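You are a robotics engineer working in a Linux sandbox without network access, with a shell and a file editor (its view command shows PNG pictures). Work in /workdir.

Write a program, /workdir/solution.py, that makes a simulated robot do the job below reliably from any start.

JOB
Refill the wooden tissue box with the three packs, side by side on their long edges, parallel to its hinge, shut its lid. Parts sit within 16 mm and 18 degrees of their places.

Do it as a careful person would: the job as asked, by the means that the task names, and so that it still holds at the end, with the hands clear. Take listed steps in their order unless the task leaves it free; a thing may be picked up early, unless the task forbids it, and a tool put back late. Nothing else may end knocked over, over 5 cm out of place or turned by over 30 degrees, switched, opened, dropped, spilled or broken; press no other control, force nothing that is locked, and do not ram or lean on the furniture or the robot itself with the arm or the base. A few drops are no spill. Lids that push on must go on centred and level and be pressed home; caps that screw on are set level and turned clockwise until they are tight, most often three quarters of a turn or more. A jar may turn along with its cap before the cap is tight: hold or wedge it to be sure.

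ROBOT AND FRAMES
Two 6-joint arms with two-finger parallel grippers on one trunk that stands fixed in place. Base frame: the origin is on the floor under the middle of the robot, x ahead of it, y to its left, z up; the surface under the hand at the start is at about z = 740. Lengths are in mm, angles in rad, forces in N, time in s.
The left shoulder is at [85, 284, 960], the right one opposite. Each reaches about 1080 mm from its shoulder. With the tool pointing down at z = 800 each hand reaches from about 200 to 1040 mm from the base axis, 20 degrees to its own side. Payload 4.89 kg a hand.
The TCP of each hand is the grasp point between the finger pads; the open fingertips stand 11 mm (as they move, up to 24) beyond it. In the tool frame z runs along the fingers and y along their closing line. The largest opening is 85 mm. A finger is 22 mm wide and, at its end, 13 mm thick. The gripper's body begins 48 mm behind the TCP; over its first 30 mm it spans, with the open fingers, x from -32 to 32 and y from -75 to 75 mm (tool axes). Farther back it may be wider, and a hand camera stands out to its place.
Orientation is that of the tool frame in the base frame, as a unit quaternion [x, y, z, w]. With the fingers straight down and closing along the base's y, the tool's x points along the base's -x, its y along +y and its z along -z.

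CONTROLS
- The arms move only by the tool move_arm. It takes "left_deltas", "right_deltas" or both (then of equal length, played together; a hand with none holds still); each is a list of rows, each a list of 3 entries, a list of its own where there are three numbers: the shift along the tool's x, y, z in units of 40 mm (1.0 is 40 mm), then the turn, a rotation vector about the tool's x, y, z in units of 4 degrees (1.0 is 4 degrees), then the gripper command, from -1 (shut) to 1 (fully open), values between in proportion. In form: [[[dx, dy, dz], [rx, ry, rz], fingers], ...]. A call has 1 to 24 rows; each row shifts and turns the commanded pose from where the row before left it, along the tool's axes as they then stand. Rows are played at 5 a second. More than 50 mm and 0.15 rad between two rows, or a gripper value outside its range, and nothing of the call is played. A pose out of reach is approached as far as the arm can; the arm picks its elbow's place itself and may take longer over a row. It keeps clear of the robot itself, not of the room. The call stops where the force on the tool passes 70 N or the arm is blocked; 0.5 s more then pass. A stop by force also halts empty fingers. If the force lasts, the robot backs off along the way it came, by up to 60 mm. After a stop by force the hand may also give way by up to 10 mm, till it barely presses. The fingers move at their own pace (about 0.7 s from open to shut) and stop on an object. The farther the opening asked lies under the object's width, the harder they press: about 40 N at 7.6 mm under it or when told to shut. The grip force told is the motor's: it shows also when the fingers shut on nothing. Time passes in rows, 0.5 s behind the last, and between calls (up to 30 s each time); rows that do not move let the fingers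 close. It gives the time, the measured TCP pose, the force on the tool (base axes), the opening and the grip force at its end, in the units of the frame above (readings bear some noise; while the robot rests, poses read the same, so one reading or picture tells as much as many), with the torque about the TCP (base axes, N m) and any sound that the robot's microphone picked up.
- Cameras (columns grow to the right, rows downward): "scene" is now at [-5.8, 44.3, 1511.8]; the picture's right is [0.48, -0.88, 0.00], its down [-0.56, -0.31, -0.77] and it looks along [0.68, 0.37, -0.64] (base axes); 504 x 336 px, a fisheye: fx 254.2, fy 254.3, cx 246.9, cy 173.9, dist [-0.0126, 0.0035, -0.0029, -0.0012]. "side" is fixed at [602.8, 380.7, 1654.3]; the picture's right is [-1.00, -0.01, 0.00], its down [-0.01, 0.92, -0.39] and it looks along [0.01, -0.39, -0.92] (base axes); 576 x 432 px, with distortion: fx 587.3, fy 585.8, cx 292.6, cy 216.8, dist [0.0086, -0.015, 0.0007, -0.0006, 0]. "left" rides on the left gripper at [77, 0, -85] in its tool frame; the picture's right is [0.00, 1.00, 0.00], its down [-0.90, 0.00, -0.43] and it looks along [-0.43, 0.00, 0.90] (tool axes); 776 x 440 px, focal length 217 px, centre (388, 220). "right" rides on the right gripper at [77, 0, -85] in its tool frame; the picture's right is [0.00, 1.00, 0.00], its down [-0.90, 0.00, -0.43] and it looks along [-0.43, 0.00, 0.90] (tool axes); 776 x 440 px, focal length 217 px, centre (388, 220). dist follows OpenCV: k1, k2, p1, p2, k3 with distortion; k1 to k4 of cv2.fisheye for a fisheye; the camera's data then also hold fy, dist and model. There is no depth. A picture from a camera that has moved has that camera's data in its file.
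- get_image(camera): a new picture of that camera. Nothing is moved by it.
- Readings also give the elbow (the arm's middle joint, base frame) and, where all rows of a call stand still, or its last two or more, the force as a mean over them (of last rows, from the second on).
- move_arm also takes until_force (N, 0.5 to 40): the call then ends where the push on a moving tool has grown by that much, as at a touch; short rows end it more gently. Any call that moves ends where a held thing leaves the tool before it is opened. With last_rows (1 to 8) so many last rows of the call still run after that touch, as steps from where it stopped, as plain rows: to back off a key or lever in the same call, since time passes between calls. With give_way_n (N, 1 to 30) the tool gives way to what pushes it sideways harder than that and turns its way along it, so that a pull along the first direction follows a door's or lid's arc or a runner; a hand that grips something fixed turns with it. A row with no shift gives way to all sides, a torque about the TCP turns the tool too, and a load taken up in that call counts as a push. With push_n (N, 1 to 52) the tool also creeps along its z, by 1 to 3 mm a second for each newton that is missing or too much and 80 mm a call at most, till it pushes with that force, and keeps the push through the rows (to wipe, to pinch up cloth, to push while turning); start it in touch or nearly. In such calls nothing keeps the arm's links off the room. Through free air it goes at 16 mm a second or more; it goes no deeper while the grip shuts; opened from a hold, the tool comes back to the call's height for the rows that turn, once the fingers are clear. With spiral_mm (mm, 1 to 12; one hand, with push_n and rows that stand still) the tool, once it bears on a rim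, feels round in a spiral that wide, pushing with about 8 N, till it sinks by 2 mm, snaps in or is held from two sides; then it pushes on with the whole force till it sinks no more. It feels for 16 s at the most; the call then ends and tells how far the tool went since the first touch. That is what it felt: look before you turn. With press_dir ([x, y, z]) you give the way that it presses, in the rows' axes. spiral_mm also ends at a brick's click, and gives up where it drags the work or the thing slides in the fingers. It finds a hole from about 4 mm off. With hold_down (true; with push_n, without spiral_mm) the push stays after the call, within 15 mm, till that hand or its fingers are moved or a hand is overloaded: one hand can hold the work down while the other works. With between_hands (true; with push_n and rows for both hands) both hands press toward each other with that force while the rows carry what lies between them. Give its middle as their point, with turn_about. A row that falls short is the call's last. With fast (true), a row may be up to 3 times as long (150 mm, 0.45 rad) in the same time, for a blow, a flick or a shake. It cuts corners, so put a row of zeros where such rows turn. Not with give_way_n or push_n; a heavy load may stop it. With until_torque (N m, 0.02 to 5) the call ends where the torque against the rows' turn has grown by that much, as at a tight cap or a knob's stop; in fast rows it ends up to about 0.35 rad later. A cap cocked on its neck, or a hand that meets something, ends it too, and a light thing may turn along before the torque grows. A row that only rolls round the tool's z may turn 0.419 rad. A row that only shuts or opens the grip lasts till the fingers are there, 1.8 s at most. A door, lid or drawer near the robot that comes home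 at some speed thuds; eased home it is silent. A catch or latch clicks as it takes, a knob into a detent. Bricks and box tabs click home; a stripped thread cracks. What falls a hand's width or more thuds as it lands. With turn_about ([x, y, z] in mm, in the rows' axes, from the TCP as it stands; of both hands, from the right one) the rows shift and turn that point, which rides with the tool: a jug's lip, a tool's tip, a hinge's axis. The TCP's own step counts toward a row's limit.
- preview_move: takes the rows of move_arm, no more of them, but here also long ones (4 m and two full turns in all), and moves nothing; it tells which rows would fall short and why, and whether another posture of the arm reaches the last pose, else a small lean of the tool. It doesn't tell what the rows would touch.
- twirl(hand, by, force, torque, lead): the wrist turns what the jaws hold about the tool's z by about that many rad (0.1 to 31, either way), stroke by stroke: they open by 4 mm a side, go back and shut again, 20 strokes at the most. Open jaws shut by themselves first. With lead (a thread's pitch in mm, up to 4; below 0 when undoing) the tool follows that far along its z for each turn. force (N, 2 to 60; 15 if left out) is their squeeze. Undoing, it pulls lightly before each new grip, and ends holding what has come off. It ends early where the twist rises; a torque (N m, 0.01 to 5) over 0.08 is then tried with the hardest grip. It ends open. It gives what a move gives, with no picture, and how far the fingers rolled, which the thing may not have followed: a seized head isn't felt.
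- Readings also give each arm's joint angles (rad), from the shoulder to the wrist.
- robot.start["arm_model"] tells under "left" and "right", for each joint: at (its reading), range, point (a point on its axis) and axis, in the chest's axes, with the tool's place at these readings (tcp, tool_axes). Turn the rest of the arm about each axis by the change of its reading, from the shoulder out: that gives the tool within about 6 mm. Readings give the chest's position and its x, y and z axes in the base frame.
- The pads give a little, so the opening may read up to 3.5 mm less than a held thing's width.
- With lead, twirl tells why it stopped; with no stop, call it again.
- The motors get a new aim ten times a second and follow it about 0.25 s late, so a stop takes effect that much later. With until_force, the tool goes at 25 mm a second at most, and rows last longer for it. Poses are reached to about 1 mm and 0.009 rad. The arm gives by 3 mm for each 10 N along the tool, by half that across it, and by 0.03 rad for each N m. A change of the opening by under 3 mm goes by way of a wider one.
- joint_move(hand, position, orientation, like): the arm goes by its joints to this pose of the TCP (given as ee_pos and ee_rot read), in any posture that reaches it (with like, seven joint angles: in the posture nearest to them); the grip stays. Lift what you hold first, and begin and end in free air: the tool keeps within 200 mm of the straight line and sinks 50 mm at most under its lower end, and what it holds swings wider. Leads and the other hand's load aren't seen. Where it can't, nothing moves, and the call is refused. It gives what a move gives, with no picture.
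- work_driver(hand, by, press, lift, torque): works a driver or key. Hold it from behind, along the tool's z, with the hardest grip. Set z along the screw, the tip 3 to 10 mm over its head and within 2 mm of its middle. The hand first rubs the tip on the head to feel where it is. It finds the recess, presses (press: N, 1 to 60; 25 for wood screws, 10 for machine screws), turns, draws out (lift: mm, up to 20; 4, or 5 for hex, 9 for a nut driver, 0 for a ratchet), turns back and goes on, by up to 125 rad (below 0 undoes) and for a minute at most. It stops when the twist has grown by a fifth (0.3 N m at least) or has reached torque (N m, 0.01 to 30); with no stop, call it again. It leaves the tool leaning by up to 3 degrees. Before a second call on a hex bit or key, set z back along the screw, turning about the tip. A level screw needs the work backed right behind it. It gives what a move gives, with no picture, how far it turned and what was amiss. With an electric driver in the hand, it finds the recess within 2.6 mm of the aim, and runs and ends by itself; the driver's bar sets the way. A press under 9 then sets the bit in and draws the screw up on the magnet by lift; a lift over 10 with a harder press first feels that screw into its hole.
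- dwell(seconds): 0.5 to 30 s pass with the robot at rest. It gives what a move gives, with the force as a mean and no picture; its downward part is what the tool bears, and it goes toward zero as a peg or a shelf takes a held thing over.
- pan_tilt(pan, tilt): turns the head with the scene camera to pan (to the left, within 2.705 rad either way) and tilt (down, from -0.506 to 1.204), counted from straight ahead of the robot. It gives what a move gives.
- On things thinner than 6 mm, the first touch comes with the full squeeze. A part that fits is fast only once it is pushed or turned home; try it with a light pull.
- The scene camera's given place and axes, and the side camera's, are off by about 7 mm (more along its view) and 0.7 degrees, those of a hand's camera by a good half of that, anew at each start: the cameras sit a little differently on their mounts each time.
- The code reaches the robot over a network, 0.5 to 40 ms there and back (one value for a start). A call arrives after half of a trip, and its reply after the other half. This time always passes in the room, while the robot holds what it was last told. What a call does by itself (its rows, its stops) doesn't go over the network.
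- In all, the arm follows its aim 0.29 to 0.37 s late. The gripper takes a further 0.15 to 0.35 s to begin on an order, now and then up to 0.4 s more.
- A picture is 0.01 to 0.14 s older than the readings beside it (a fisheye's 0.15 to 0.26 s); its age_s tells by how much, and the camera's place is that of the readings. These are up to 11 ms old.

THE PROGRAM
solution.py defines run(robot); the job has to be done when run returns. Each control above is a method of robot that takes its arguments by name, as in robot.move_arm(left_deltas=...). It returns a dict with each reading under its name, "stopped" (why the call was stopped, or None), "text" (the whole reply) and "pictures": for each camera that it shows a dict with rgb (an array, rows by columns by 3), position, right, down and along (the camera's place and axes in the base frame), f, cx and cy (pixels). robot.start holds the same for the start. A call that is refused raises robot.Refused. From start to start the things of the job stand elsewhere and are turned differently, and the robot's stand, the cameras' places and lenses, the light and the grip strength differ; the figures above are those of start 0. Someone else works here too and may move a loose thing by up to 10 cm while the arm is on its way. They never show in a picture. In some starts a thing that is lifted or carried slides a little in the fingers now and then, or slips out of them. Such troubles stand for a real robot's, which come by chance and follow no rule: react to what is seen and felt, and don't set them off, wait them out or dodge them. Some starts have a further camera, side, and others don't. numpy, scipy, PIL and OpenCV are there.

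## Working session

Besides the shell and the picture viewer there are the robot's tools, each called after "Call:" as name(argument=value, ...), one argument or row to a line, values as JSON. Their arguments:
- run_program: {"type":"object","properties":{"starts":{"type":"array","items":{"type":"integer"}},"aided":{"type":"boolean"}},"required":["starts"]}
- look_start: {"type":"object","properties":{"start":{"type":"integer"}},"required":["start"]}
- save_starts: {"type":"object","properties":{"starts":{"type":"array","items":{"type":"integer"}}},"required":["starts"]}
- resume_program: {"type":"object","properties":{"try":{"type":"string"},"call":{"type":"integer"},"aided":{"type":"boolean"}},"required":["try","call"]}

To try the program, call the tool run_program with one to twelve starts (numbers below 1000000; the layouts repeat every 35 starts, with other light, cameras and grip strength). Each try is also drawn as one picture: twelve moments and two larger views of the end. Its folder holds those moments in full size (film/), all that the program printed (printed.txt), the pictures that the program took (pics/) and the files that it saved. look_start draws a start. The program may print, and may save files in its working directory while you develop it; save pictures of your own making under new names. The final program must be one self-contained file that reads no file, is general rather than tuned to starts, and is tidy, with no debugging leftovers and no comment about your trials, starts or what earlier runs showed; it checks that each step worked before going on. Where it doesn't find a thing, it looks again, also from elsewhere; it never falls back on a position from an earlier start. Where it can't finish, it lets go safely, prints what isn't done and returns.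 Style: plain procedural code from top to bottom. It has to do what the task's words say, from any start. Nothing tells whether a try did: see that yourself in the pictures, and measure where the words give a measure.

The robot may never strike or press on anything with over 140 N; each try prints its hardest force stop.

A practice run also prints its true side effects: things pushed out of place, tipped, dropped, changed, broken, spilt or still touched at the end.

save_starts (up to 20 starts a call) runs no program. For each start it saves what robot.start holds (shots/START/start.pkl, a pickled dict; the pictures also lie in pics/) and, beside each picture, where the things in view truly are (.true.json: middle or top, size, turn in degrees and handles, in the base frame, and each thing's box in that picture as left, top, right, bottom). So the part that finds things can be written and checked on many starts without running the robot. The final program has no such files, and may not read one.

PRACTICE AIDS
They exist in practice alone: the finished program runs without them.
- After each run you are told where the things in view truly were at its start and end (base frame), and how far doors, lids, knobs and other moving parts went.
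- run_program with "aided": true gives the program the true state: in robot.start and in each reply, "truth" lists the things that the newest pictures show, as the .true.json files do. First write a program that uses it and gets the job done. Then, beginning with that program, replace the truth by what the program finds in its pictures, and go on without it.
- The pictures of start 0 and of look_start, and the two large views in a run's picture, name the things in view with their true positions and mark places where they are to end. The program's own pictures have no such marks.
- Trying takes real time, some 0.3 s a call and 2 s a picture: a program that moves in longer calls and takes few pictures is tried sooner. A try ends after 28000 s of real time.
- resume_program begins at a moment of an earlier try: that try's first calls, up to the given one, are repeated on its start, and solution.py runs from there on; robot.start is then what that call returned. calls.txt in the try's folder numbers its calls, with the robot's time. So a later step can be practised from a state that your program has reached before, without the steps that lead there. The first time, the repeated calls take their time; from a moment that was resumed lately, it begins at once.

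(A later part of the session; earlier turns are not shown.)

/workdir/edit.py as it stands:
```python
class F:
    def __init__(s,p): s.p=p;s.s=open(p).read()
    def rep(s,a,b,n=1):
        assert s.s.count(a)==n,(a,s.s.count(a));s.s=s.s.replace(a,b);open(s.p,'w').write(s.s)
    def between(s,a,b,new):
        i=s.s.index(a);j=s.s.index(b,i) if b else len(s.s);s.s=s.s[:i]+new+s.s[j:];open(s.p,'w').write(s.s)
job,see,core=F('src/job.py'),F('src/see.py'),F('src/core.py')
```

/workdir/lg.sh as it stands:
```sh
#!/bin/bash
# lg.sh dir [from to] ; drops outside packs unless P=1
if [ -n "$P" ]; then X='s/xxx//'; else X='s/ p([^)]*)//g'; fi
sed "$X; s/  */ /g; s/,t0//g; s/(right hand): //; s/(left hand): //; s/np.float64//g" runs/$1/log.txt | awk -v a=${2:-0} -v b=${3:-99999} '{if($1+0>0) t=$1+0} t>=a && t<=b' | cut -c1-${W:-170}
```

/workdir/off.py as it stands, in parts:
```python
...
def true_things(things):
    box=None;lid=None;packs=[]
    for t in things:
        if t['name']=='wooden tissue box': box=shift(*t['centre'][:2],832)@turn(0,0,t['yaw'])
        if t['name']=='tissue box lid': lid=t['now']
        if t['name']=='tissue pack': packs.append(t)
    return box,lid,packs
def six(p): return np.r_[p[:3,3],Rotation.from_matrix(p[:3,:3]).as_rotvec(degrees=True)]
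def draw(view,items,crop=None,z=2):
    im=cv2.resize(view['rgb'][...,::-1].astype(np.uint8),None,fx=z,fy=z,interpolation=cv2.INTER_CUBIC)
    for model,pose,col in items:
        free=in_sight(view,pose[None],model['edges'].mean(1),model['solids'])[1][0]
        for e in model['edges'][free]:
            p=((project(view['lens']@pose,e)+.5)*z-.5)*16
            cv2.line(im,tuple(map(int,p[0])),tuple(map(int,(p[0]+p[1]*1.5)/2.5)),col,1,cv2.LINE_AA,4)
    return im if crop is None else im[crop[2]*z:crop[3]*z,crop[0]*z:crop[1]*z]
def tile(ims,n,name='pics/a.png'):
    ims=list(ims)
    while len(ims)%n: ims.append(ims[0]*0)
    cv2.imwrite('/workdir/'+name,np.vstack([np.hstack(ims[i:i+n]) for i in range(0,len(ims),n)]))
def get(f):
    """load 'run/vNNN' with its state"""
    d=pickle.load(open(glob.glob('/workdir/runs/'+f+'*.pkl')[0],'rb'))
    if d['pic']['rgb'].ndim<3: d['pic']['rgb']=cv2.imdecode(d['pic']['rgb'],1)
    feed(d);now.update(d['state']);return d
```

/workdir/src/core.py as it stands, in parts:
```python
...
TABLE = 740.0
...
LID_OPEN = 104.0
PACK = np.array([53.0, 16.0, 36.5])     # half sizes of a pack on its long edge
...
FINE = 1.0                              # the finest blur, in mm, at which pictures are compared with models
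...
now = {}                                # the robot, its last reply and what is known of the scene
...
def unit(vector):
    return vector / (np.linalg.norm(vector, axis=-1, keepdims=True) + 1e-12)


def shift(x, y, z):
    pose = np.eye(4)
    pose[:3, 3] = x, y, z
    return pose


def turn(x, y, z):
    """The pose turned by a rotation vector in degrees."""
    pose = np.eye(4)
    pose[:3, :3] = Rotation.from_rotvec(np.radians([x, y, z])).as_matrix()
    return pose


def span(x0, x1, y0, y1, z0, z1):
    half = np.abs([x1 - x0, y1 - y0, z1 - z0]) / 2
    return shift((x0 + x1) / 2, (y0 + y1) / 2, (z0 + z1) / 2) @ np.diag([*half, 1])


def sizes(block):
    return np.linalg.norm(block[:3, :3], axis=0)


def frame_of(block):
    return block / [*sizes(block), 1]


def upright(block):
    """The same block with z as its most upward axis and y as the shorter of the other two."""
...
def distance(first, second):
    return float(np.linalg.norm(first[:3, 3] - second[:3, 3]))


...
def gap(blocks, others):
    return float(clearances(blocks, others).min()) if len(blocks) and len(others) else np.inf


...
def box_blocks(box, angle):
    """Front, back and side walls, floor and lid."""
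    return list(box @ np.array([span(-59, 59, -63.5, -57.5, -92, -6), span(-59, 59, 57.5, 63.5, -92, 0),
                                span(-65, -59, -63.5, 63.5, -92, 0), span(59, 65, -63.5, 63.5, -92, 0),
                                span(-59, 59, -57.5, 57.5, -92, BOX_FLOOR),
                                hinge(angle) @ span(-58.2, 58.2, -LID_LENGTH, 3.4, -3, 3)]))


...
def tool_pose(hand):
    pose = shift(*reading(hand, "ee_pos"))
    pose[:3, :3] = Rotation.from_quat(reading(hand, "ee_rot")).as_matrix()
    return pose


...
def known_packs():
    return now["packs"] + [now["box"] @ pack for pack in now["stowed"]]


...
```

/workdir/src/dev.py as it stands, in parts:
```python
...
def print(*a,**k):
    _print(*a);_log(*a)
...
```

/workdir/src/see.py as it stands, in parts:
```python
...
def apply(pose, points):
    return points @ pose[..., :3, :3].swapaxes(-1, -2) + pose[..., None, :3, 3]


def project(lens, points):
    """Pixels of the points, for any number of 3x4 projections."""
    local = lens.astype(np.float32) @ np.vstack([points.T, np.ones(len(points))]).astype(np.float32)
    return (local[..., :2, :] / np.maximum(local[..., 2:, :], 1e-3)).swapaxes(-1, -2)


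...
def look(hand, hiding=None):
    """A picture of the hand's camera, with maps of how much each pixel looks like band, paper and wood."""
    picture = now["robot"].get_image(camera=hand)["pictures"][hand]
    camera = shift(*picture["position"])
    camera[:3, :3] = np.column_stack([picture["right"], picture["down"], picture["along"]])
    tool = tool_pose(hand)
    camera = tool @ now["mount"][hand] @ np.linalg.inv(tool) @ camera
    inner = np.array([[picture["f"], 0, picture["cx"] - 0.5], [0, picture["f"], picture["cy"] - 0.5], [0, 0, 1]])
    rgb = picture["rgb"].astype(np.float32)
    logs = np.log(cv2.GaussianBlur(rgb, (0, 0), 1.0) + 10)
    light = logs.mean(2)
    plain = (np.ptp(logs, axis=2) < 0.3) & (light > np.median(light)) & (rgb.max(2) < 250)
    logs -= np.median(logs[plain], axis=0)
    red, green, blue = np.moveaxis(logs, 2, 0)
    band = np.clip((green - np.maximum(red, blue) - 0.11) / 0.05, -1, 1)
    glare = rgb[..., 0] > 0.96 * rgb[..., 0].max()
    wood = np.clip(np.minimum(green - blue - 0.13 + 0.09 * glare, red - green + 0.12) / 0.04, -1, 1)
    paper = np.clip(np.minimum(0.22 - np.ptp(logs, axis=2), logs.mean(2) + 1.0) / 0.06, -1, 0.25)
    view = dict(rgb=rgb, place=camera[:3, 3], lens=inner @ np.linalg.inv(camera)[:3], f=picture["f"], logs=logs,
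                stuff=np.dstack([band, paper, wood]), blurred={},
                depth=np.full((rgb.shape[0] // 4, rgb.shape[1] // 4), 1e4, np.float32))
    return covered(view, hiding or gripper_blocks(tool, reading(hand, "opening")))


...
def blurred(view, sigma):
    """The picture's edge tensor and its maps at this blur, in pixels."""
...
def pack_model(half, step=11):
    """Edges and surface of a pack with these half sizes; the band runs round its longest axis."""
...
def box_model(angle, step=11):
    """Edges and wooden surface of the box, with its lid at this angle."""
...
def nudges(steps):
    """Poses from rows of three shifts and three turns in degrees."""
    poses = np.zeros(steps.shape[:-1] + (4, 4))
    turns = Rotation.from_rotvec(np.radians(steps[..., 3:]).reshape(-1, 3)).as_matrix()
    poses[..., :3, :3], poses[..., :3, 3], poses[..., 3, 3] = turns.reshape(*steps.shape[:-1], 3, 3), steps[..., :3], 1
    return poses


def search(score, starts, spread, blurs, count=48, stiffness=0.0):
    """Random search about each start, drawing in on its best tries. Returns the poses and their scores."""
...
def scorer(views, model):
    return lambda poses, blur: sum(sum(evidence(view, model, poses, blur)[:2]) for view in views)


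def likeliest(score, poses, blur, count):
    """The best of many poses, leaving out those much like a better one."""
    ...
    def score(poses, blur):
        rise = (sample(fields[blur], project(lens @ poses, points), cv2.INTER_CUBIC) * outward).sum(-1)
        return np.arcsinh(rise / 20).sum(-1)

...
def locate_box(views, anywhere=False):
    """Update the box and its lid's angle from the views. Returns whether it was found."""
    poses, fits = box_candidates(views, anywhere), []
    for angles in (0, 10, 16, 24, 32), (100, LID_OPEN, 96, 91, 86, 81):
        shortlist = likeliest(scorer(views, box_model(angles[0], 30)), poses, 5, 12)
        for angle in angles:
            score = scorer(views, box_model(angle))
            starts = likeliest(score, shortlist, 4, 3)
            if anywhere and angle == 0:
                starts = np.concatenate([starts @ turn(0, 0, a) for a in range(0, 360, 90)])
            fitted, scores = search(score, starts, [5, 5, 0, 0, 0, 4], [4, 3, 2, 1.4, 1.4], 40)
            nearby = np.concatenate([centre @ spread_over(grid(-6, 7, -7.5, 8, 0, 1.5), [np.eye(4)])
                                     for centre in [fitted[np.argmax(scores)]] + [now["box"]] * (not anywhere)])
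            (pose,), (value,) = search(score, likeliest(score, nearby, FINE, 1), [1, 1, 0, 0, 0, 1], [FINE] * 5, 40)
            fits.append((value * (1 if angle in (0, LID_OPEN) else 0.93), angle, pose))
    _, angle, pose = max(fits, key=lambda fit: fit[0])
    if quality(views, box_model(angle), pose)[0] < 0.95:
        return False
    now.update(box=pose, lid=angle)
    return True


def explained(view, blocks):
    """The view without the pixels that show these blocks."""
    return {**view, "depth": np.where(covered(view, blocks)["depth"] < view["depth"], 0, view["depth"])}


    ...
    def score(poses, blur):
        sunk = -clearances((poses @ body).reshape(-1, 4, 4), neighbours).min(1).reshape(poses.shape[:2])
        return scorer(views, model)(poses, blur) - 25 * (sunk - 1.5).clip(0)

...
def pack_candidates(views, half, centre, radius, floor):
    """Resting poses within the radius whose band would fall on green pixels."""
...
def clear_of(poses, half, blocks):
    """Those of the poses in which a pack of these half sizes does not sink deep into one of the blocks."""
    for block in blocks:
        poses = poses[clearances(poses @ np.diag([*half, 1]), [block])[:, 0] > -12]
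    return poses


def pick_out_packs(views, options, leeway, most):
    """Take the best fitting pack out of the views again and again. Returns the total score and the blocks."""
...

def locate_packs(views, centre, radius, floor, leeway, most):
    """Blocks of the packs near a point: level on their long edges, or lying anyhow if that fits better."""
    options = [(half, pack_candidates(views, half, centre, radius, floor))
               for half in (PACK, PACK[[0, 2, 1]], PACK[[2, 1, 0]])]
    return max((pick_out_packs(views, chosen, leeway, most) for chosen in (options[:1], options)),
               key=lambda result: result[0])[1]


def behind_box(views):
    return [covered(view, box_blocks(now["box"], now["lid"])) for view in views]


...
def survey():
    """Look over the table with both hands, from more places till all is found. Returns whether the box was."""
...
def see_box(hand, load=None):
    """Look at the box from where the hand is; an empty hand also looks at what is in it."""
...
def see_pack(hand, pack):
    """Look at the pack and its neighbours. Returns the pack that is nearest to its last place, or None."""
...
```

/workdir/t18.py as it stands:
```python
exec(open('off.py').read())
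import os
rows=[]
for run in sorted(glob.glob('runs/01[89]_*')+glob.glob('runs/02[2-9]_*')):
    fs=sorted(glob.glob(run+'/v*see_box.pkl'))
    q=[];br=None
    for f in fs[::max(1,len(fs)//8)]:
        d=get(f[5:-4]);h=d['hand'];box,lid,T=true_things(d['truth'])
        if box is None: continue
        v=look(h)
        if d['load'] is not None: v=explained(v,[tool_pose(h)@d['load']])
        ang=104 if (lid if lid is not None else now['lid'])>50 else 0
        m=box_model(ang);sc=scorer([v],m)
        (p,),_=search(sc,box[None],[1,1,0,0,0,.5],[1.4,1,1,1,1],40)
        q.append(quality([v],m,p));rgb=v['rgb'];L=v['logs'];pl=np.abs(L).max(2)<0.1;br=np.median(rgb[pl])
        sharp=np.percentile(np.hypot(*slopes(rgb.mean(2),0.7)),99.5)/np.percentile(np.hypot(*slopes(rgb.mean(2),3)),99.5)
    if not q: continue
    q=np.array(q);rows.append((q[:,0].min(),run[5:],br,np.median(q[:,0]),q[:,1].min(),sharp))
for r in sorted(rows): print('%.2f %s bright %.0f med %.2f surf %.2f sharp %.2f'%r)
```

```bash
cd /workdir && export OMP_NUM_THREADS=1 OPENBLAS_NUM_THREADS=1 && cp src/see.py src/see_027.py && python3 - <<'E'
exec(open('edit.py').read())
see.rep('''    view = dict(rgb=rgb, place=''','''    rgb *= max(1, 180 / np.median(rgb[plain]))
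    view = dict(rgb=rgb, place=''')
E
python3 t18.py | awk 'NR<=7' &
cat > t19.py <<'E'
exec(open('off.py').read())
rng=np.random.default_rng(0);out=[]
_q=quality
def quality(*a):
    r=_q(*a);now['q']=r;return r
for run in sorted(glob.glob('runs/019_*')+glob.glob('runs/027_*')):
    fs=sorted(glob.glob(run+'/v*see_box.pkl'))
    for f in [fs[i] for i in rng.choice(len(fs),3)]:
        d=get(f[5:-4]);h=d['hand'];box,lid,T=true_things(d['truth'])
        if box is None: continue
        v=look(h)
        if d['load'] is not None: v=explained(v,[tool_pose(h)@d['load']])
        a=rng.uniform(0,6.3);r=rng.uniform(150,260)
        now['box']=shift(r*np.cos(a),r*np.sin(a),0)@box@turn(0,0,rng.uniform(-60,60));b=now['box']
        ok=locate_box([v]);
        if not ok or distance(now['box'],box)>8: out.append((*now['q'],f[5:25],ok,distance(now['box'],box)))
for o in sorted(out)[::-1][:12]: print('%.2f %.2f %s %s %.0f'%o)
print(len(out))
E
python3 t19.py; wait
```

```text
1.06 0.88 027_start68/v008_see True 11
0.92 0.38 019_start56/v016_see False 153
0.89 0.15 027_start75/v007_see False 255
0.77 0.62 019_start55/v021_see False 257
0.69 0.89 019_start52/v026_see False 198
0.68 0.80 027_start75/v033_see False 247
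0.67 -0.06 019_start54/v012_see False 252
0.66 0.24 019_start54/v005_see False 253
0.66 0.71 019_start51/v005_see False 175
0.64 -0.27 019_start55/v023_see False 252
0.63 0.07 019_start46/v022_see False 152
0.62 0.16 027_start76/v039_see False 229
46
1.02 027_start74 bright 182 med 1.47 surf 0.64 sharp 0.81
1.20 027_start69 bright 182 med 1.27 surf 0.72 sharp 0.83
1.21 025_start69 bright 183 med 1.53 surf 0.64 sharp 0.82
1.24 019_start48 bright 184 med 1.84 surf 0.73 sharp 0.91
1.28 019_start51 bright 215 med 1.56 surf -0.30 sharp 0.83
1.30 025_start68 bright 193 med 1.68 surf 0.74 sharp 1.02
1.30 025_start67 bright 193 med 1.72 surf 0.76 sharp 1.07
```

```bash
cd /workdir && export OMP_NUM_THREADS=1 OPENBLAS_NUM_THREADS=1 && cat > t20.py <<'E'
exec(open('off.py').read())
d=get(sys.argv[1]);h=d['hand'];box,lid,T=true_things(d['truth']);v=look(h)
print(six(np.linalg.inv(box)@now['box']))
for ang in 104,102,100,96:
    m=box_model(ang);sc=scorer([v],m)
    for y in 0,6:
        (p,),(s,)=search(sc,(box@shift(0,y,0))[None],[1,1,0,0,0,.5],[1,1,1,1,1],40);print(ang,round(s),six(np.linalg.inv(box)@p))
ims=[draw(v,[(box_model(104),box@shift(0,y,0),(255,0,0))],(230,430,100,280),4) for y in (0,6)];tile(ims,2)
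E
python3 t20.py 027_start68/v027; ./lg.sh 027_start68 225 275 | head -14
```

```text
[ 0.5 -0.4  0.   0.   0.   0.1]
104 2482 [ 0.8  0.5  0.   0.   0.  -0.1]
104 2128 [ 0.5  6.6  0.   0.   0.  -0.1]
102 2147 [ 0.7  1.7  0.   0.   0.  -0.2]
102 2387 [0.5 6.5 0.  0.  0.  0. ]
100 2069 [ 0.8  1.3  0.   0.   0.  -0.3]
100 2690 [ 0.8  6.   0.   0.   0.  -0.2]
96 1792 [ 0.9  0.8  0.   0.   0.  -0.4]
96 2394 [0.6 7.6 0.  0.  0.  0. ]
 233.2 r pick.travel [864 94 891] e2.0 o60.3/0.1 F0.5 box(874,-200,786,-153) lid 104.0 in(2,41,781,0) in(1,6,781,0) 
 v23 see_pack 1s (878,160,780,86,h73) e0.5 all (878,160,780,86,h73)
 236.4 r pick [870 104 861] e1.1 o60.3/0.0 F0.7 box(874,-200,786,-153) lid 104.0 in(2,41,781,0) in(1,6,781,0) 
 239.2 r pick [872 116 826] e1.6 o60.3/0.0 F0.7 box(874,-200,786,-153) lid 104.0 in(2,41,781,0) in(1,6,781,0) 
 241.5 r pick.set_fingers [872 116 827] e0.0 o33.3/18.6 F0.4 box(874,-200,786,-153) lid 104.0 in(2,41,781,0) in(1,6,781,0) 
 243.8 r pick [872 116 926] e0.9 o33.3/18.5 F0.5 box(874,-200,786,-153) lid 104.0 in(2,41,781,0) in(1,6,781,0) 
 v24 see_load 1s (-30,1,59,0,t19,h73) overlap 12.1 e3.0
 248.0 r carry_to_box.travel [ 817 -192 935] e1.9 o32.7/18.4 F0.3 box(874,-200,786,-153) lid 104.0 in(2,41,781,0) in(1,6,781,0) in(2,-34,890,1,t2) 
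 v25 see_load 1s (-30,1,59,1,t18,h73) overlap 11.7 e3.0
 v26 see_box 2s True (873,-200,832,2) lid 104.0 in (0,7,-51,0,h73) (1,39,-51,0,h73) e0.7
 251.9 r stow [ 816 -190 923] e0.8 o32.7/19.2 F0.7 box(874,-200,786,-153) lid 104.0 in(2,41,781,0) in(1,6,781,0) in(3,-36,877,1,t3) 
 255.8 r stow [ 814 -191 855] e2.2 o32.7/18.0 F1.4 box(874,-200,786,-153) lid 104.0 in(2,41,781,0) in(1,6,781,0) in(4,-36,809,1,t3) 
 257.9 r let_go.set_fingers [ 814 -191 855] e0.0 o39.5/0.0 F1.4 box(874,-200,786,-153) lid 104.0 in(2,41,781,0) in(1,6,781,0) in(6,-33,781,0) 
 260.0 r stow.let_go [ 817 -191 926] e2.4 o39.5/0.0 F0.2 box(874,-200,786,-153) lid 104.0 in(2,41,781,0) in(1,6,781,0) in(6,-33,781,0) 
```

View /workdir/pics/a.png

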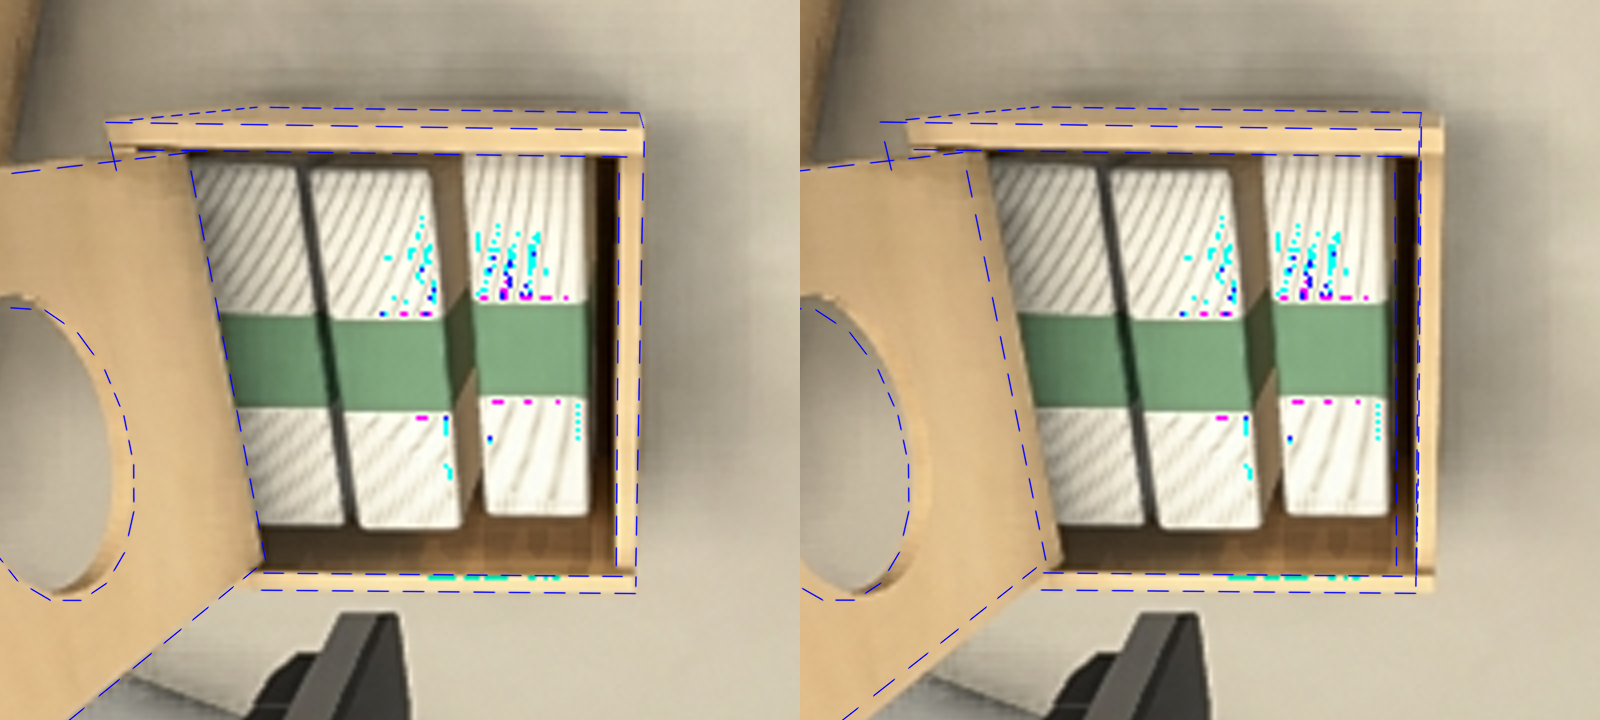

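```bash
cd /workdir && cat runs/01[89]_*/log.txt runs/02*/log.txt | grep "approach_box.travel" | grep -o "lid [-0-9.]*" | sort | uniq -c | sort -rn | head; cat runs/01[89]_*/log.txt runs/02*/log.txt | grep "see_box" | grep -o "lid [-0-9.]*" | sort | uniq -c | sort -rn; echo; grep -h "left the tool" runs/01[6-9]_*/log.txt runs/02*/log.txt | grep -v raise_lid | sed -E 's/  */ /g; s/,t0//g; s/ box\([^)]*\) lid 104.0//; s/STOP.*//' | cut -c1-150
```

```text
    335 lid 104.0
    150 lid -0.0
    578 lid 104.0
    155 lid 0
      2 lid 100

 83.5 r stow [ 885 -168 880] e1.6 o25.3/0.0 F1.5 in(-5,-19,781,1) p(905,120,780,-90) p(942,250,776,0) 
 644.5 r set_down.travel [ 918 -162 992] e260.5 o25.1/0.2 F0.7 in(-4,-16,781,1) p(905,120,780,-90) in(4,-4,834,1,t90) 
 762.4 r lower_lid.let_go [ 851 -105 855] e53.4 o57.2/0.6 F0.1 box(823,-113,786,107) lid 19.8 in(-4,-35,781,-1) p(666,31,36,-179,t180) in(5,12,782,-2,
 148.5 r stow.travel [ 888 -78 1036] e290.5 o25.8/0.1 F0.6 in(-0,4,781,-1) in(1,36,781,-1) p(930,-41,776,47) 
 80.5 r carry_to_box.travel [ 755 -234 929] e2.6 o23.1/0.1 F0.3 p(678,43,776,-88) p(814,103,780,-85) p(792,-153,776,-40) 
 202.8 r carry_to_box.travel [ 786 -117 928] e106.5 o22.7/0.0 F0.4 in(2,6,781,-1) p(787,-59,776,-159) p(792,-153,776,-40) 
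 154.0 r pick [745 -93 919] e0.7 o23.2/0.0 F0.6 in(-1,2,781,1) p(732,-99,776,19) in(1,35,781,1) 
 96.1 l stow [766 -54 847] e11.7 o24.8/1.6 F0.7 in(-4,7,781,-2) p(829,158,780,84) p(881,197,776,-93) 
 122.2 r carry_to_box.travel [ 864 -165 963] e24.1 o22.8/0.2 F1.5 in(-2,-33,781,-4) in(0,21,781,1) p(931,187,780,-90) 
 233.0 r lower_onto [ 737 -104 866] e1.1 o63.9/0.0 F1.0 p(758,-92,793,2,t90) in(-2,36,781,0) in(-2,4,781,0) 
 472.3 r pick [951 -98 909] e5.9 o22.6/0.2 F0.8 in(3,4,781,0) in(1,37,781,0) p(962,-100,776,91) 
 85.2 r carry_to_box.travel [ 836 -182 925] e1.3 o22.8/0.0 F1.1 in(-1,-19,781,0) p(777,207,780,-114) p(855,5,776,2) 
 83.6 r stow [ 774 -103 883] e45.1 o22.8/0.1 F0.3 in(2,-20,781,0) p(781,112,780,-87) p(865,103,780,94) 
 305.4 r pick [700 -31 943] e2.6 o23.2/0.2 F1.3 in(-1,1,781,1) p(700,-55,793,93,t90) in(1,41,781,0) 
```

```bash
cd /workdir && export OMP_NUM_THREADS=1 OPENBLAS_NUM_THREADS=1 && cat t10.py && python3 - <<'E'
exec(open('edit.py').read())
see.rep("value * (1 if angle in (0, LID_OPEN) else 0.93)","value * (1 if angle in (0, LID_OPEN) else 0.86)")
see.rep("if quality(views, box_model(angle), pose)[0] < 0.95:","if max(quality([view], box_model(angle), pose)[0] for view in views) < 0.85:")
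see.between('def locate_packs(', 'def behind_box(', '''def find_tumbled(views, centre, radius, found):
    """The block of a pack in any attitude behind green pixels that the found packs don't explain, or None."""
    random, places = np.random.default_rng(0), []
    for view in views:
        depth = explained(view, [block @ np.diag([1.1, 1.3, 1.15, 1]) for block in found])["depth"]
        green = np.argwhere((blurred(view, 1.4)[1][::4, ::4, 0] > 0.5) & (depth > 90))[:, ::-1] * 4
        rays = np.column_stack([green, np.ones(len(green))]) @ np.linalg.inv(view["lens"][:, :3]).T
        heights = np.arange(TABLE + 16, TABLE + 130, 3) - view["place"][2]
        places += list((view["place"] + heights[:, None, None] * rays / rays[:, 2:]).reshape(-1, 3))
    places = [place for place in places if np.abs(place[:2] - centre).max() < radius]
    if len(places) < 150:
        return None
    poses = nudges(np.column_stack([random.choice(places, 20000), Rotation.random(20000, random).as_rotvec(degrees=True)]))
    poses = clear_of(poses, PACK, box_blocks(now["box"], now["lid"]) + [span(0, 2000, -1000, 1000, 0, TABLE)])
    if not len(poses):
        return None
    model, views = pack_model(PACK), [explained(view, found) for view in views]
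    starts = likeliest(scorer(views, pack_model(PACK, 22)), poses, 4, 12)
    poses, scores = search(scorer(views, model), starts, [6, 6, 6, 10, 10, 10], [4, 3, 3, 2, 2, 1.4, 1.4] + [FINE] * 7, 100)
    pose = poses[np.argmax(scores)]
    return upright(pose @ np.diag([*PACK, 1])) if pack_quality(views, model, pose) > 1.2 else None


def locate_packs(views, centre, radius, floor, leeway, most):
    """Blocks of the packs near a point: level on their long edges, or lying anyhow if that fits better."""
    options = [(half, pack_candidates(views, half, centre, radius, floor))
               for half in (PACK, PACK[[0, 2, 1]], PACK[[2, 1, 0]])]
    _, found = max((pick_out_packs(views, chosen, leeway, most) for chosen in (options[:1], options)),
                   key=lambda result: result[0])
    tumbled = find_tumbled(views, centre, radius, found) if len(found) < most else None
    if tumbled is None:
        return found
    return [tumbled] + locate_packs([explained(view, [tumbled]) for view in views], centre, radius, floor, leeway, most - 1)


''')
E
cat > t21.py <<'E'
exec(open('off.py').read())
ims=[]
_f=find_tumbled
def find_tumbled(*a):
    t=time.time();r=_f(*a);print('   tumbled %.1fs'%(time.time()-t),None if r is None else (six(np.linalg.inv(now['box'])@frame_of(r)),sizes(r),now.get('pq')));return r
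_pq=pack_quality
def pack_quality(v,m,p):
    r=_pq(v,m,p);now['pq']=np.round([r*10,*np.array(quality(v,m,p))*10]);return r
for f in sys.argv[1:]:
    d=get(f);h=d['hand'];box,lid,T=true_things(d['truth']);print(f)
    if d['tag']=='see_pack': see_pack(h,d['pack'])
    else: see_box(h,d['load'])
    print('  ',[round(min(np.linalg.norm(p[:3,3]-t['centre']) for t in T),1) for p in known_packs()],[((np.linalg.inv(now['box'])@[*t['centre'],1])[:3],t['tilt']) for t in T])
    v=look(h);v['rgb']=v['rgb'].clip(0,255);ims.append(draw(v,[(pack_model(sizes(p)),frame_of(p),(0,0,255)) for p in known_packs()],(238,508,60,310),2))
tile(ims,3)
E
grep -l "in([^)]*,t[2-9][0-9])" runs/02*/log.txt | while read f; do echo $f; grep -B1 "see_box" $f | grep -A1 "in([^)]*,t[2-9][0-9])" | grep -o "v[0-9]* see_box\|in([^)]*t[2-9][0-9])" | tr '\n' ' ' | cut -c1-200; echo; done
```

```text
# evaluate all recorded views of runs against truth: t10.py tags runs
exec(open('off.py').read())
E={}
def perr(kind,b,T,f):
    if not T: return print(f,kind,'NO TRUTH')
    t=min(T,key=lambda t:np.linalg.norm(b[:3,3]-t['centre']));F=frame_of(b)
    yaw=np.degrees(np.arctan2(F[1,0],F[0,0]));tilt=np.degrees(np.arccos(min(1,abs(F[2,2]))));tt=t['tilt']%90;tt=min(tt,90-tt)
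    e=np.r_[(b[:3,3]-t['centre'])@F[:3,:3],(yaw-t['yaw']+90)%180-90 if t['tilt']<30 else 0,tilt-tt]
    if abs(e[:3]).max()>3.5 or abs(e[3:]).max()>4: print(f,kind,e,sizes(b),t['tilt'],flush=True)
    else: E.setdefault(kind,[]).append(e)
tags=sys.argv[1].split(',')
for run in sys.argv[2:]:
    V=[]
    for f in sorted(glob.glob('runs/'+run+'/v*.pkl'))[:int(__import__('os').environ.get('N',60))]:
        f=f[5:].split('_');tag='_'.join(f[2:])[:-4];f='_'.join(f[:2])
        if tag not in tags: continue
        d=get(f);h=d['hand'];box,lid,T=true_things(d['truth'])
        if tag=='see_load': perr('load',d['tool']@see_load(h,d['load']),T,f)
        if tag=='survey':
            V.append(look(h))
            if len(V)<2: T0=T;continue
            T=T+T0;views=V;V=[]
            ok=locate_box(views,now['box'] is None);now['packs']=locate_loose(views,(830,0),450)
            if len(now['packs'])+len(now['stowed'])<3: print(f,'missing',len(now['packs']),len(now['stowed']))
            for p in now['packs']: perr('survey',p,T,f)
        if tag=='see_box':
            ok=see_box(h,d['load'])
            if d['load'] is None and now['lid']>50:
                n=sum(np.linalg.norm(np.array(t['centre'][:2])-box[:2,3])<66 for t in T)
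                if n!=len(now['stowed']): print(f,'count',n,len(now['stowed']))
                for p in now['stowed']: perr('in',now['box']@p,T,f)
        if tag in('see_box','survey') and box is not None and lid is not None:
            e=six(np.linalg.inv(box)@now['box'])[[0,1,5]]
            if not ok or abs(e).max()>2.5 or abs(now['lid']-lid)>4: print(f,tag,ok,e,now['lid'],lid)
            else: E.setdefault(tag+str(lid>50),[]).append(e)
        if tag=='see_pack':
            now['packs']=[];p=see_pack(h,d['pack'])
            if p is None: print(f,'pack none')
            for q in now['packs']: perr('pack' if q is p else 'other',q,T,f)
for k,e in E.items(): print(k,len(e),'mean',np.mean(e,0),'sd',np.std(e,0),'max',np.abs(e).max(0))
runs/023_start59/log.txt

runs/023_start60/log.txt

runs/023_start61/log.txt
in(20,19,798,-59,t90) v11 see_box in(20,19,798,-59,t90) v12 see_box in(20,19,798,-59,t90) v15 see_box 

runs/023_start65/log.txt

runs/024_start62/log.txt

runs/025_start62/log.txt

runs/025_start65/log.txt
in(-1,18,761,0,t90) v13 see_box in(-1,18,761,0,t90) v14 see_box in(-1,18,761,0,t90) v17 see_box 

runs/025_start66/log.txt

runs/025_start70/log.txt

runs/026_start71/log.txt

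runs/026_start78/log.txt

runs/027_start69/log.txt
in(2,-22,837,1,t35) v31 see_box in(2,-22,837,1,t35) v42 see_box in(-10,9,798,89,t90) v67 see_box in(-10,9,798,89,t90) v76 see_box in(-10,9,798,89,t90) v85 see_box in(-12,10,798,65,t90) v104 see_box in

runs/027_start74/log.txt

runs/027_start75/log.txt

runs/027_start76/log.txt
```

```bash
cd /workdir && export OMP_NUM_THREADS=1 OPENBLAS_NUM_THREADS=1 && python3 t21.py 027_start69/v031 027_start69/v042 027_start69/v067 023_start61/v011 025_start65/v013 027_start68/v027 2>&1 | cut -c1-220
```

```text
027_start69/v031
   tumbled 0.7s None
   [np.float64(3.4)] [(array([  1.5, -20.6,   5. ]), 35), (array([ -0.8,  40.6, -51. ]), 0), (array([-258.1, -119.7,  -56. ]), 0)]
027_start69/v042
   tumbled 0.7s None
   [np.float64(0.6)] [(array([  1.8, -20.9,   5. ]), 35), (array([ -1.1,  40.3, -51. ]), 0), (array([-167.7,  -34.6,  -56. ]), 0)]
027_start69/v067
   tumbled 0.0s None
   [np.float64(13.1), np.float64(1.3)] [(array([-11.3,  10.5, -34. ]), 90), (array([ -0.5,  42.8, -51. ]), 0), (array([-166.4,  -37.5,  -56. ]), 0)]
023_start61/v011
   tumbled 0.0s None
   [np.float64(0.6), np.float64(2.0), np.float64(1.0)] [(array([ 20.9,  18.6, -34. ]), 90), (array([ 47.7, 323.5, -52. ]), 0), (array([104. , 289.1, -52. ]), 0)]
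025_start65/v013
   tumbled 0.0s None
   [np.float64(27.1), np.float64(0.6), np.float64(0.9)] [(array([-179.7, -286.7,  -52. ]), 0), (array([ -1.5,  17.4, -71. ]), 90), (array([-318.9,  -48.4,  -56. ]), 0)]
027_start68/v027
   [np.float64(0.6), np.float64(0.5), np.float64(1.7)] [(array([  0.8,  40.2, -51. ]), 0), (array([  0.1,   5.7, -51. ]), 0), (array([  4.8, -33.7, -51. ]), 0)]
```

View /workdir/pics/a.png

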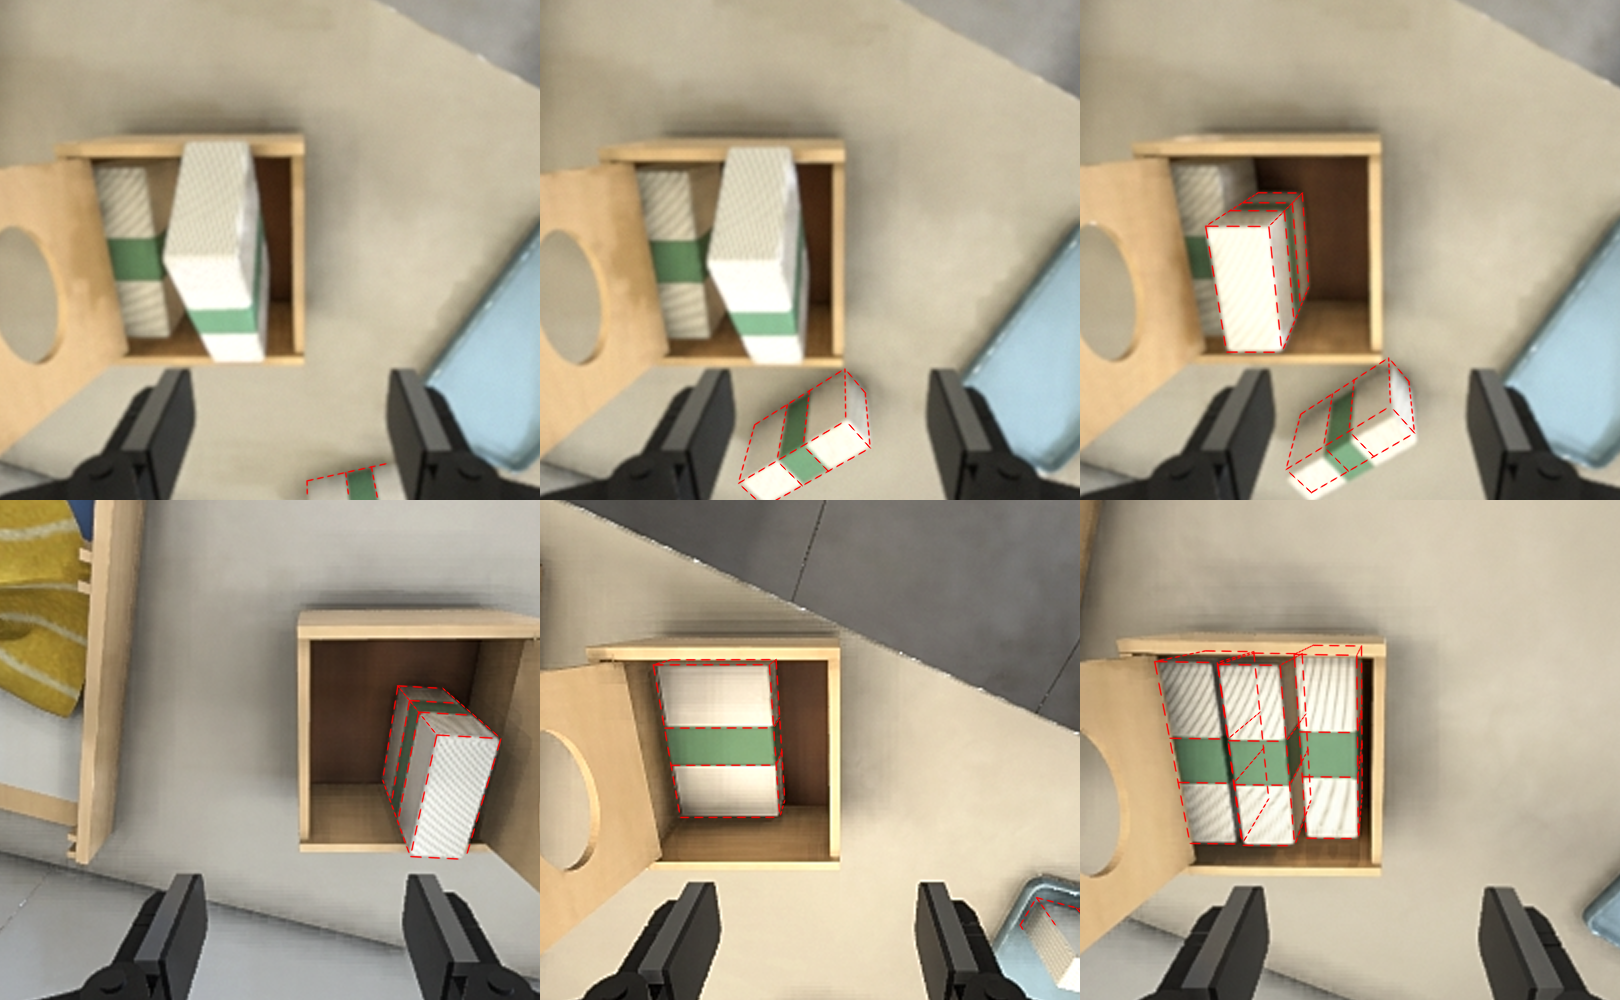

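```bash
cd /workdir && export OMP_NUM_THREADS=1 OPENBLAS_NUM_THREADS=1 && python3 - <<'E'
exec(open('edit.py').read())
see.between('def find_tumbled(', 'def locate_packs(', '''def unexplained_green(view, found):
    """Points at all heights where a pack may be, on the rays of green pixels that the found packs don't explain."""
    depth = explained(view, [block @ np.diag([1.1, 1.3, 1.15, 1]) for block in found])["depth"]
    green = np.argwhere((blurred(view, 1.4)[1][::4, ::4, 0] > 0.5) & (depth > 90))[:, ::-1] * 4
    rays = np.column_stack([green, np.ones(len(green))]) @ np.linalg.inv(view["lens"][:, :3]).T
    heights = np.arange(TABLE + 25, TABLE + 165, 4) - view["place"][2]
    return (view["place"] + heights[:, None, None] * rays / rays[:, 2:]).reshape(-1, 3)


def find_tumbled(views, centre, radius, found):
    """The block of one more pack near a point, in any attitude, or None."""
    spots = np.concatenate([unexplained_green(view, found) for view in views])
    spots = spots[np.abs(spots[:, :2] - centre).max(1) < radius]
    if len(spots) < 150:
        return None
    random, count, model, rough = np.random.default_rng(0), 60000, pack_model(PACK), pack_model(PACK, 22)
    on_band = random.choice(np.flatnonzero(model["stuff"][:, 0]), count)
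    poses = nudges(np.column_stack([random.choice(spots, count), Rotation.random(count, random).as_rotvec(degrees=True)]))
    poses[:, :3, 3] = apply(poses, -model["middles"][on_band, None])[:, 0]
    poses = poses[(poses[:, 2, :3] * unit(model["normals"][on_band])).sum(1) > -0.2]
    poses = clear_of(poses, PACK, box_blocks(now["box"], now["lid"]) + found + [span(0, 2000, -1000, 1000, 0, TABLE)])
    if not len(poses):
        return None
    views = [explained(view, found) for view in views]
    poses, _ = search(scorer(views, rough), likeliest(scorer(views, rough), poses, 4, 40), [6, 6, 6, 10, 10, 10], [4, 4, 3, 3])
    starts = likeliest(scorer(views, model), poses, 2, 8)
    poses, scores = search(scorer(views, model), starts, [4, 4, 4, 6, 6, 6], [3, 2, 2, 1.4, 1.4] + [FINE] * 7, 100)
    pose = poses[np.argmax(scores)]
    return upright(pose @ np.diag([*PACK, 1])) if pack_quality(views, model, pose) > 1.2 else None


''')
E
sed -i "s/None if r is None else (six/now.get('pq') if r is None else (six/" t21.py
python3 t21.py 027_start69/v031 027_start69/v042 027_start69/v032 027_start69/v034 027_start69/v036 027_start69/v038 2>&1 | cut -c1-200 | sed 's/np.float64//g; s/array//g'
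```

```text
027_start69/v031
   tumbled 1.5s [ 0.  8. -1.]
   [(3.4)] [(([  1.5, -20.6,   5. ]), 35), (([ -0.8,  40.6, -51. ]), 0), (([-258.1, -119.7,  -56. ]), 0)]
027_start69/v042
   tumbled 1.5s [ 0.  9. -1.]
   [(0.6)] [(([  1.8, -20.9,   5. ]), 35), (([ -1.1,  40.3, -51. ]), 0), (([-167.7,  -34.6,  -56. ]), 0)]
027_start69/v032
   tumbled 1.5s (([  1.6, -25.8,   7.1,   2.6, -35.3,   3.6]), ([53. , 16. , 36.5]), ([19., 19.,  4.]))
   tumbled 0.0s [  0.   4. -10.]
   [(3.4)] [(([  0.7, -23.4,   5. ]), 35), (([ -1.7,  37.8, -51. ]), 0), (([-258.9, -122.5,  -56. ]), 0)]
027_start69/v034
   tumbled 2.2s (([   3.3,  -21.2,    4.6,   54.2,    2.2, -169.6]), ([53. , 16. , 36.5]), ([19., 19.,  3.]))
   tumbled 0.0s [ 0.  5. -4.]
   [(3.1)] [(([  0.5, -22.7,   5. ]), 35), (([ -1.7,  38.5, -51. ]), 0), (([-259.1, -121.7,  -56. ]), 0)]
027_start69/v036
   tumbled 1.5s (([   2.2,  -29.7,    7.6,   54.5,   -0.6, -168. ]), ([53. , 16. , 36.5]), ([18., 18.,  3.]))
   tumbled 0.0s [  0.   4. -10.]
   [(3.9), (8.7)] [(([  1.1, -21.5,   5. ]), 35), (([ -1.4,  39.7, -51. ]), 0), (([-258.2, -121.5,  -56. ]), 0)]
027_start69/v038
   [(3.9)] [(([ -2. , -29.9,   5. ]), 35), (([ -4.4,  31.3, -51. ]), 0), (([-261.5, -129.4,  -56. ]), 0)]
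```

```bash
cd /workdir && export OMP_NUM_THREADS=1 OPENBLAS_NUM_THREADS=1 && cat > t22.py <<'E'
exec(open('off.py').read())
d=get('027_start69/v031');h=d['hand'];box,lid,T=true_things(d['truth']);v=look(h);locate_box([v]);V=behind_box([v]);m=pack_model(PACK);rough=pack_model(PACK,22)
for s in 35,-35:
    p0=now['box']@shift(1.5,-20.6,5)@turn(0,s,0)
    (p,),(sc,)=search(scorer(V,m),p0[None],[2,2,2,2,2,2],[2,1.4,1,1,1],100)
    print(s,sc,six(np.linalg.inv(now['box'])@p),quality(V,m,p),pack_quality(V,m,p),[scorer(V,rough)(p[None,None],b).item() for b in(4,3,2)],gap([p@np.diag([*PACK,1])],box_blocks(now['box'],104)))
_l=likeliest
def likeliest(score,poses,blur,count):
    r=_l(score,poses,blur,count);print(len(poses),np.round(score(r[:,None],blur)[:8,0]));
    for x in r[:4]: print('   ',six(np.linalg.inv(now['box'])@x))
    return r
find_tumbled(V,now['box'][:2,3],54,[])
im=(v['stuff'][...,[2,0,1]].clip(0,1)*[255,255,1000]).clip(0,255).astype(np.uint8);cv2.imwrite('pics/a.png',cv2.resize(im[60:310,238:508],None,fx=2,fy=2))
E
python3 t22.py | cut -c1-200
```

```text
35 274.66395600894793 [  4.1 -17.5   5.5   0.9  36.2  -1.7] (np.float64(0.5523068383682174), np.float64(-0.1929735362239899)) 0.0 [640.5003177939786, 548.7404350576202, 429.4497868226699] -5.789887783
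-35 980.6098222718592 [  2.2 -21.7   3.4  -0.  -35.5   0.9] (np.float64(1.7327375702258396), np.float64(0.1005922727676656)) 1.7327375702258396 [1073.0078495066857, 1091.5527541643633, 1030.0739456420
9290 [549. 539. 506. 492. 469. 466. 456. 456.]
    [   5.6    8.7  -52.6   17.3  114.  -123.4]
    [ -3.    6.9 -45.1  83.  -10.9  13.3]
    [17.8 -4.6 25.7 99.6 -4.   3.6]
    [  4.9   7.1 -50.7  78.5  26.5 -15.6]
40 [447. 426. 409. 366. 362. 356. 338. 337.]
    [ 4.8 -2.6 -0.2 82.   5.8 -6.1]
    [12.2 -1.9  9.2 87.1 -6.5  8.3]
    [  10.1   -0.4    2.9    2.6  119.  -128.9]
    [23.1 -2.7  7.8 46.7 83.5 46.8]
```

```bash
cd /workdir && export OMP_NUM_THREADS=1 OPENBLAS_NUM_THREADS=1 && python3 - <<'E'
exec(open('edit.py').read())
see.between('    random, count, model, rough = ', '    poses[:, :3, 3] = apply(poses, -model', '''    random, count, model, rough = np.random.default_rng(0), 120000, pack_model(PACK), pack_model(PACK, 22)
    on_band = random.choice(np.flatnonzero(model["stuff"][:, 0]), count)
    tilts = random.uniform(-90, 90, (count, 1)) * np.eye(6)[random.choice([3, 4], count)]
    poses = nudges(np.column_stack([random.choice(spots, count), random.uniform(0, 180, (count, 1)) * [0, 0, 1]])) @ nudges(tilts)
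''')
see.rep("likeliest(scorer(views, rough), poses, 4, 40), [6, 6, 6, 10, 10, 10], [4, 4, 3, 3])","likeliest(scorer(views, rough), poses, 6, 30), [7, 7, 7, 10, 10, 10],\n                      [6, 6, 4, 4, 4, 3, 3], 80)")
E
python3 t22.py | tail -10 | cut -c1-200; python3 t21.py 027_start69/v031 027_start69/v042 027_start69/v032 027_start69/v034 027_start69/v036 027_start69/v038 2>&1 | grep -v "^   \[" | cut -c1-200 | sed 's/np.float64//g; s/array//g'
```

```text
23876 [505. 390. 402. 322. 401. 310. 374. 563.]
    [   9.8   -2.2   14.9   -3.9 -105.5  141.6]
    [  11.6    4.3   36.4   -1.    82.2 -158.8]
    [  10.    -0.8   29.    -6.1  110.6 -135.6]
    [   2.1  -18.    24.1 -104.4  -15.5 -129.3]
30 [433. 416. 376. 364. 307. 295. 286. 281.]
    [   4.8   -3.     1.8   16.9 -113.8  125.6]
    [ 15.4   4.5   4.5   0.1  80.1 158.6]
    [ 17.6   5.3  -3.3  18.7 141.6 -88.1]
    [  13.3  -22.6    5.6 -105.5   -0.3 -137.2]
027_start69/v031
   tumbled 3.5s (([  9.2, -24.3,  16.8, -57.5,  -1. , 168.6]), ([53. , 16. , 36.5]), ([14., 14.,  1.]))
   tumbled 0.0s [ 0.  2. -9.]
027_start69/v042
   tumbled 3.3s [11. 11. -0.]
027_start69/v032
   tumbled 3.1s (([   3.2,  -21.6,    4.4,   54.9,    1.3, -169.2]), ([53. , 16. , 36.5]), ([19., 19.,  4.]))
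   tumbled 0.0s [  0.   4. -10.]
027_start69/v034
   tumbled 3.4s (([   3.6,  -21.5,    4.7,   55.3,    2.1, -170. ]), ([53. , 16. , 36.5]), ([19., 19.,  3.]))
   tumbled 0.0s [  0.   8. -10.]
027_start69/v036
   tumbled 3.2s (([   2.3,  -31.7,    9. ,   55.7,   -0.9, -168.3]), ([53. , 16. , 36.5]), ([18., 18.,  3.]))
   tumbled 0.0s [  0.   4. -10.]
027_start69/v038
```

```bash
cd /workdir && export OMP_NUM_THREADS=1 OPENBLAS_NUM_THREADS=1 && python3 - <<'E'
s=open('t22.py').read()
s=s.replace("    for x in r[:4]: print('   ',six(np.linalg.inv(now['box'])@x))\n","""    D=np.linalg.inv(p)@poses;ang=np.degrees(np.arccos(np.clip((np.abs(D[:,range(3),range(3)]).sum(1)-1)/2,-1,1)));dd=np.linalg.norm(D[:,:3,3],axis=1)
    i=np.argsort(ang+dd)[:8];print('   near',np.round(ang[i]),np.round(dd[i]),np.round(score(poses[i,None],blur)[:,0]),score(p[None,None],blur))
""")
open('t22.py','w').write(s)
E
python3 t22.py | tail -4 | cut -c1-250
```

```text
23876 [505. 390. 402. 322. 401. 310. 374. 563.]
   near [ 2.  2.  5.  3. 10.  8.  2.  3.] [25. 25. 26. 28. 22. 25. 32. 33.] [-108.  -90.   -9.  107.  -98.  -62. -125.   21.] [[958.4]]
30 [433. 416. 376. 364. 307. 295. 286. 281.]
   near [ 7. 38. 40. 29. 34. 44. 42. 70.] [19. 17. 18. 31. 33. 34. 36. 11.] [286. 200. 197. 281. 271. 232. 166. 364.] [[997.9]]
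```

View /workdir/pics/a.png

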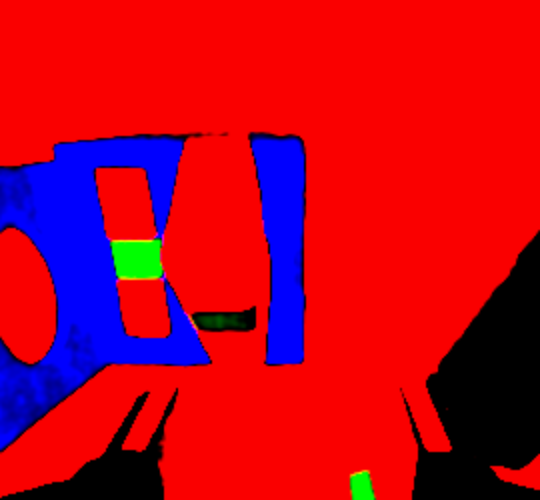

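```bash
cd /workdir && export OMP_NUM_THREADS=1 OPENBLAS_NUM_THREADS=1 && cat > t23.py <<'E'
exec(open('off.py').read())
B=[];O=[]
for run in sorted(glob.glob('runs/01[89]_*')+glob.glob('runs/02[2-9]_*')):
    fs=sorted(glob.glob(run+'/v*see_pack.pkl'))[:2]+sorted(glob.glob(run+'/v*survey.pkl'))[:2]+(glob.glob(run+'/v031*') if '027_start69' in run else [])
    for f in fs:
        d=get(f[5:-4]);v=look(d['hand']);L=v['logs']
        C=np.dstack([L[...,1]-L[...,0],L[...,1]-L[...,2]]).astype(np.float32)
        m=((C[...,0]>0.2)&(C[...,1]>0.03)).astype(np.uint8);near=np.zeros(m.shape,np.uint8)
        for t in true_things(d['truth'])[2]:
            p=project(v['lens'],np.array([t['centre']]))[0];r=60*217/np.linalg.norm(v['place']-t['centre'])*1.3
            cv2.circle(near,tuple(map(int,p)),int(r),1,-1)
        n,lab=cv2.connectedComponents(cv2.erode(m*near,np.ones((3,3),np.uint8)))
        for i in range(1,n):
            if (lab==i).sum()>40: B.append(np.median(C[lab==i],0))
        O.append(C[::6,::6][(near[::6,::6]==0)&(L.mean(2)[::6,::6]>-1.6)])
B=np.array(B);O=np.concatenate(O)
H=np.histogram2d(O[:,1],O[:,0],bins=200,range=[[-.6,.8],[-.5,.9]])[0]
im=cv2.resize(np.dstack([np.log1p(H)*30]*3).clip(0,255).astype(np.uint8),(800,800),interpolation=cv2.INTER_NEAREST)
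px=lambda a,b:(int((a+.5)/1.4*800),int((b+.6)/1.4*800))
for a,b in B: cv2.circle(im,px(a,b),2,(0,255,0),-1)
for x in np.arange(-.4,.9,.2):
    cv2.putText(im,'%.1f'%x,px(x,-.55),0,.5,(0,255,255));cv2.putText(im,'%.1f'%x,px(-.5,x),0,.5,(0,255,255))
cv2.polylines(im,[np.array([px(.11,.8),px(.11,.11),px(.9,.11)])],False,(0,0,255))
cv2.imwrite('pics/a.png',im);print(len(B))
E
python3 t23.py
```

```text
482
```

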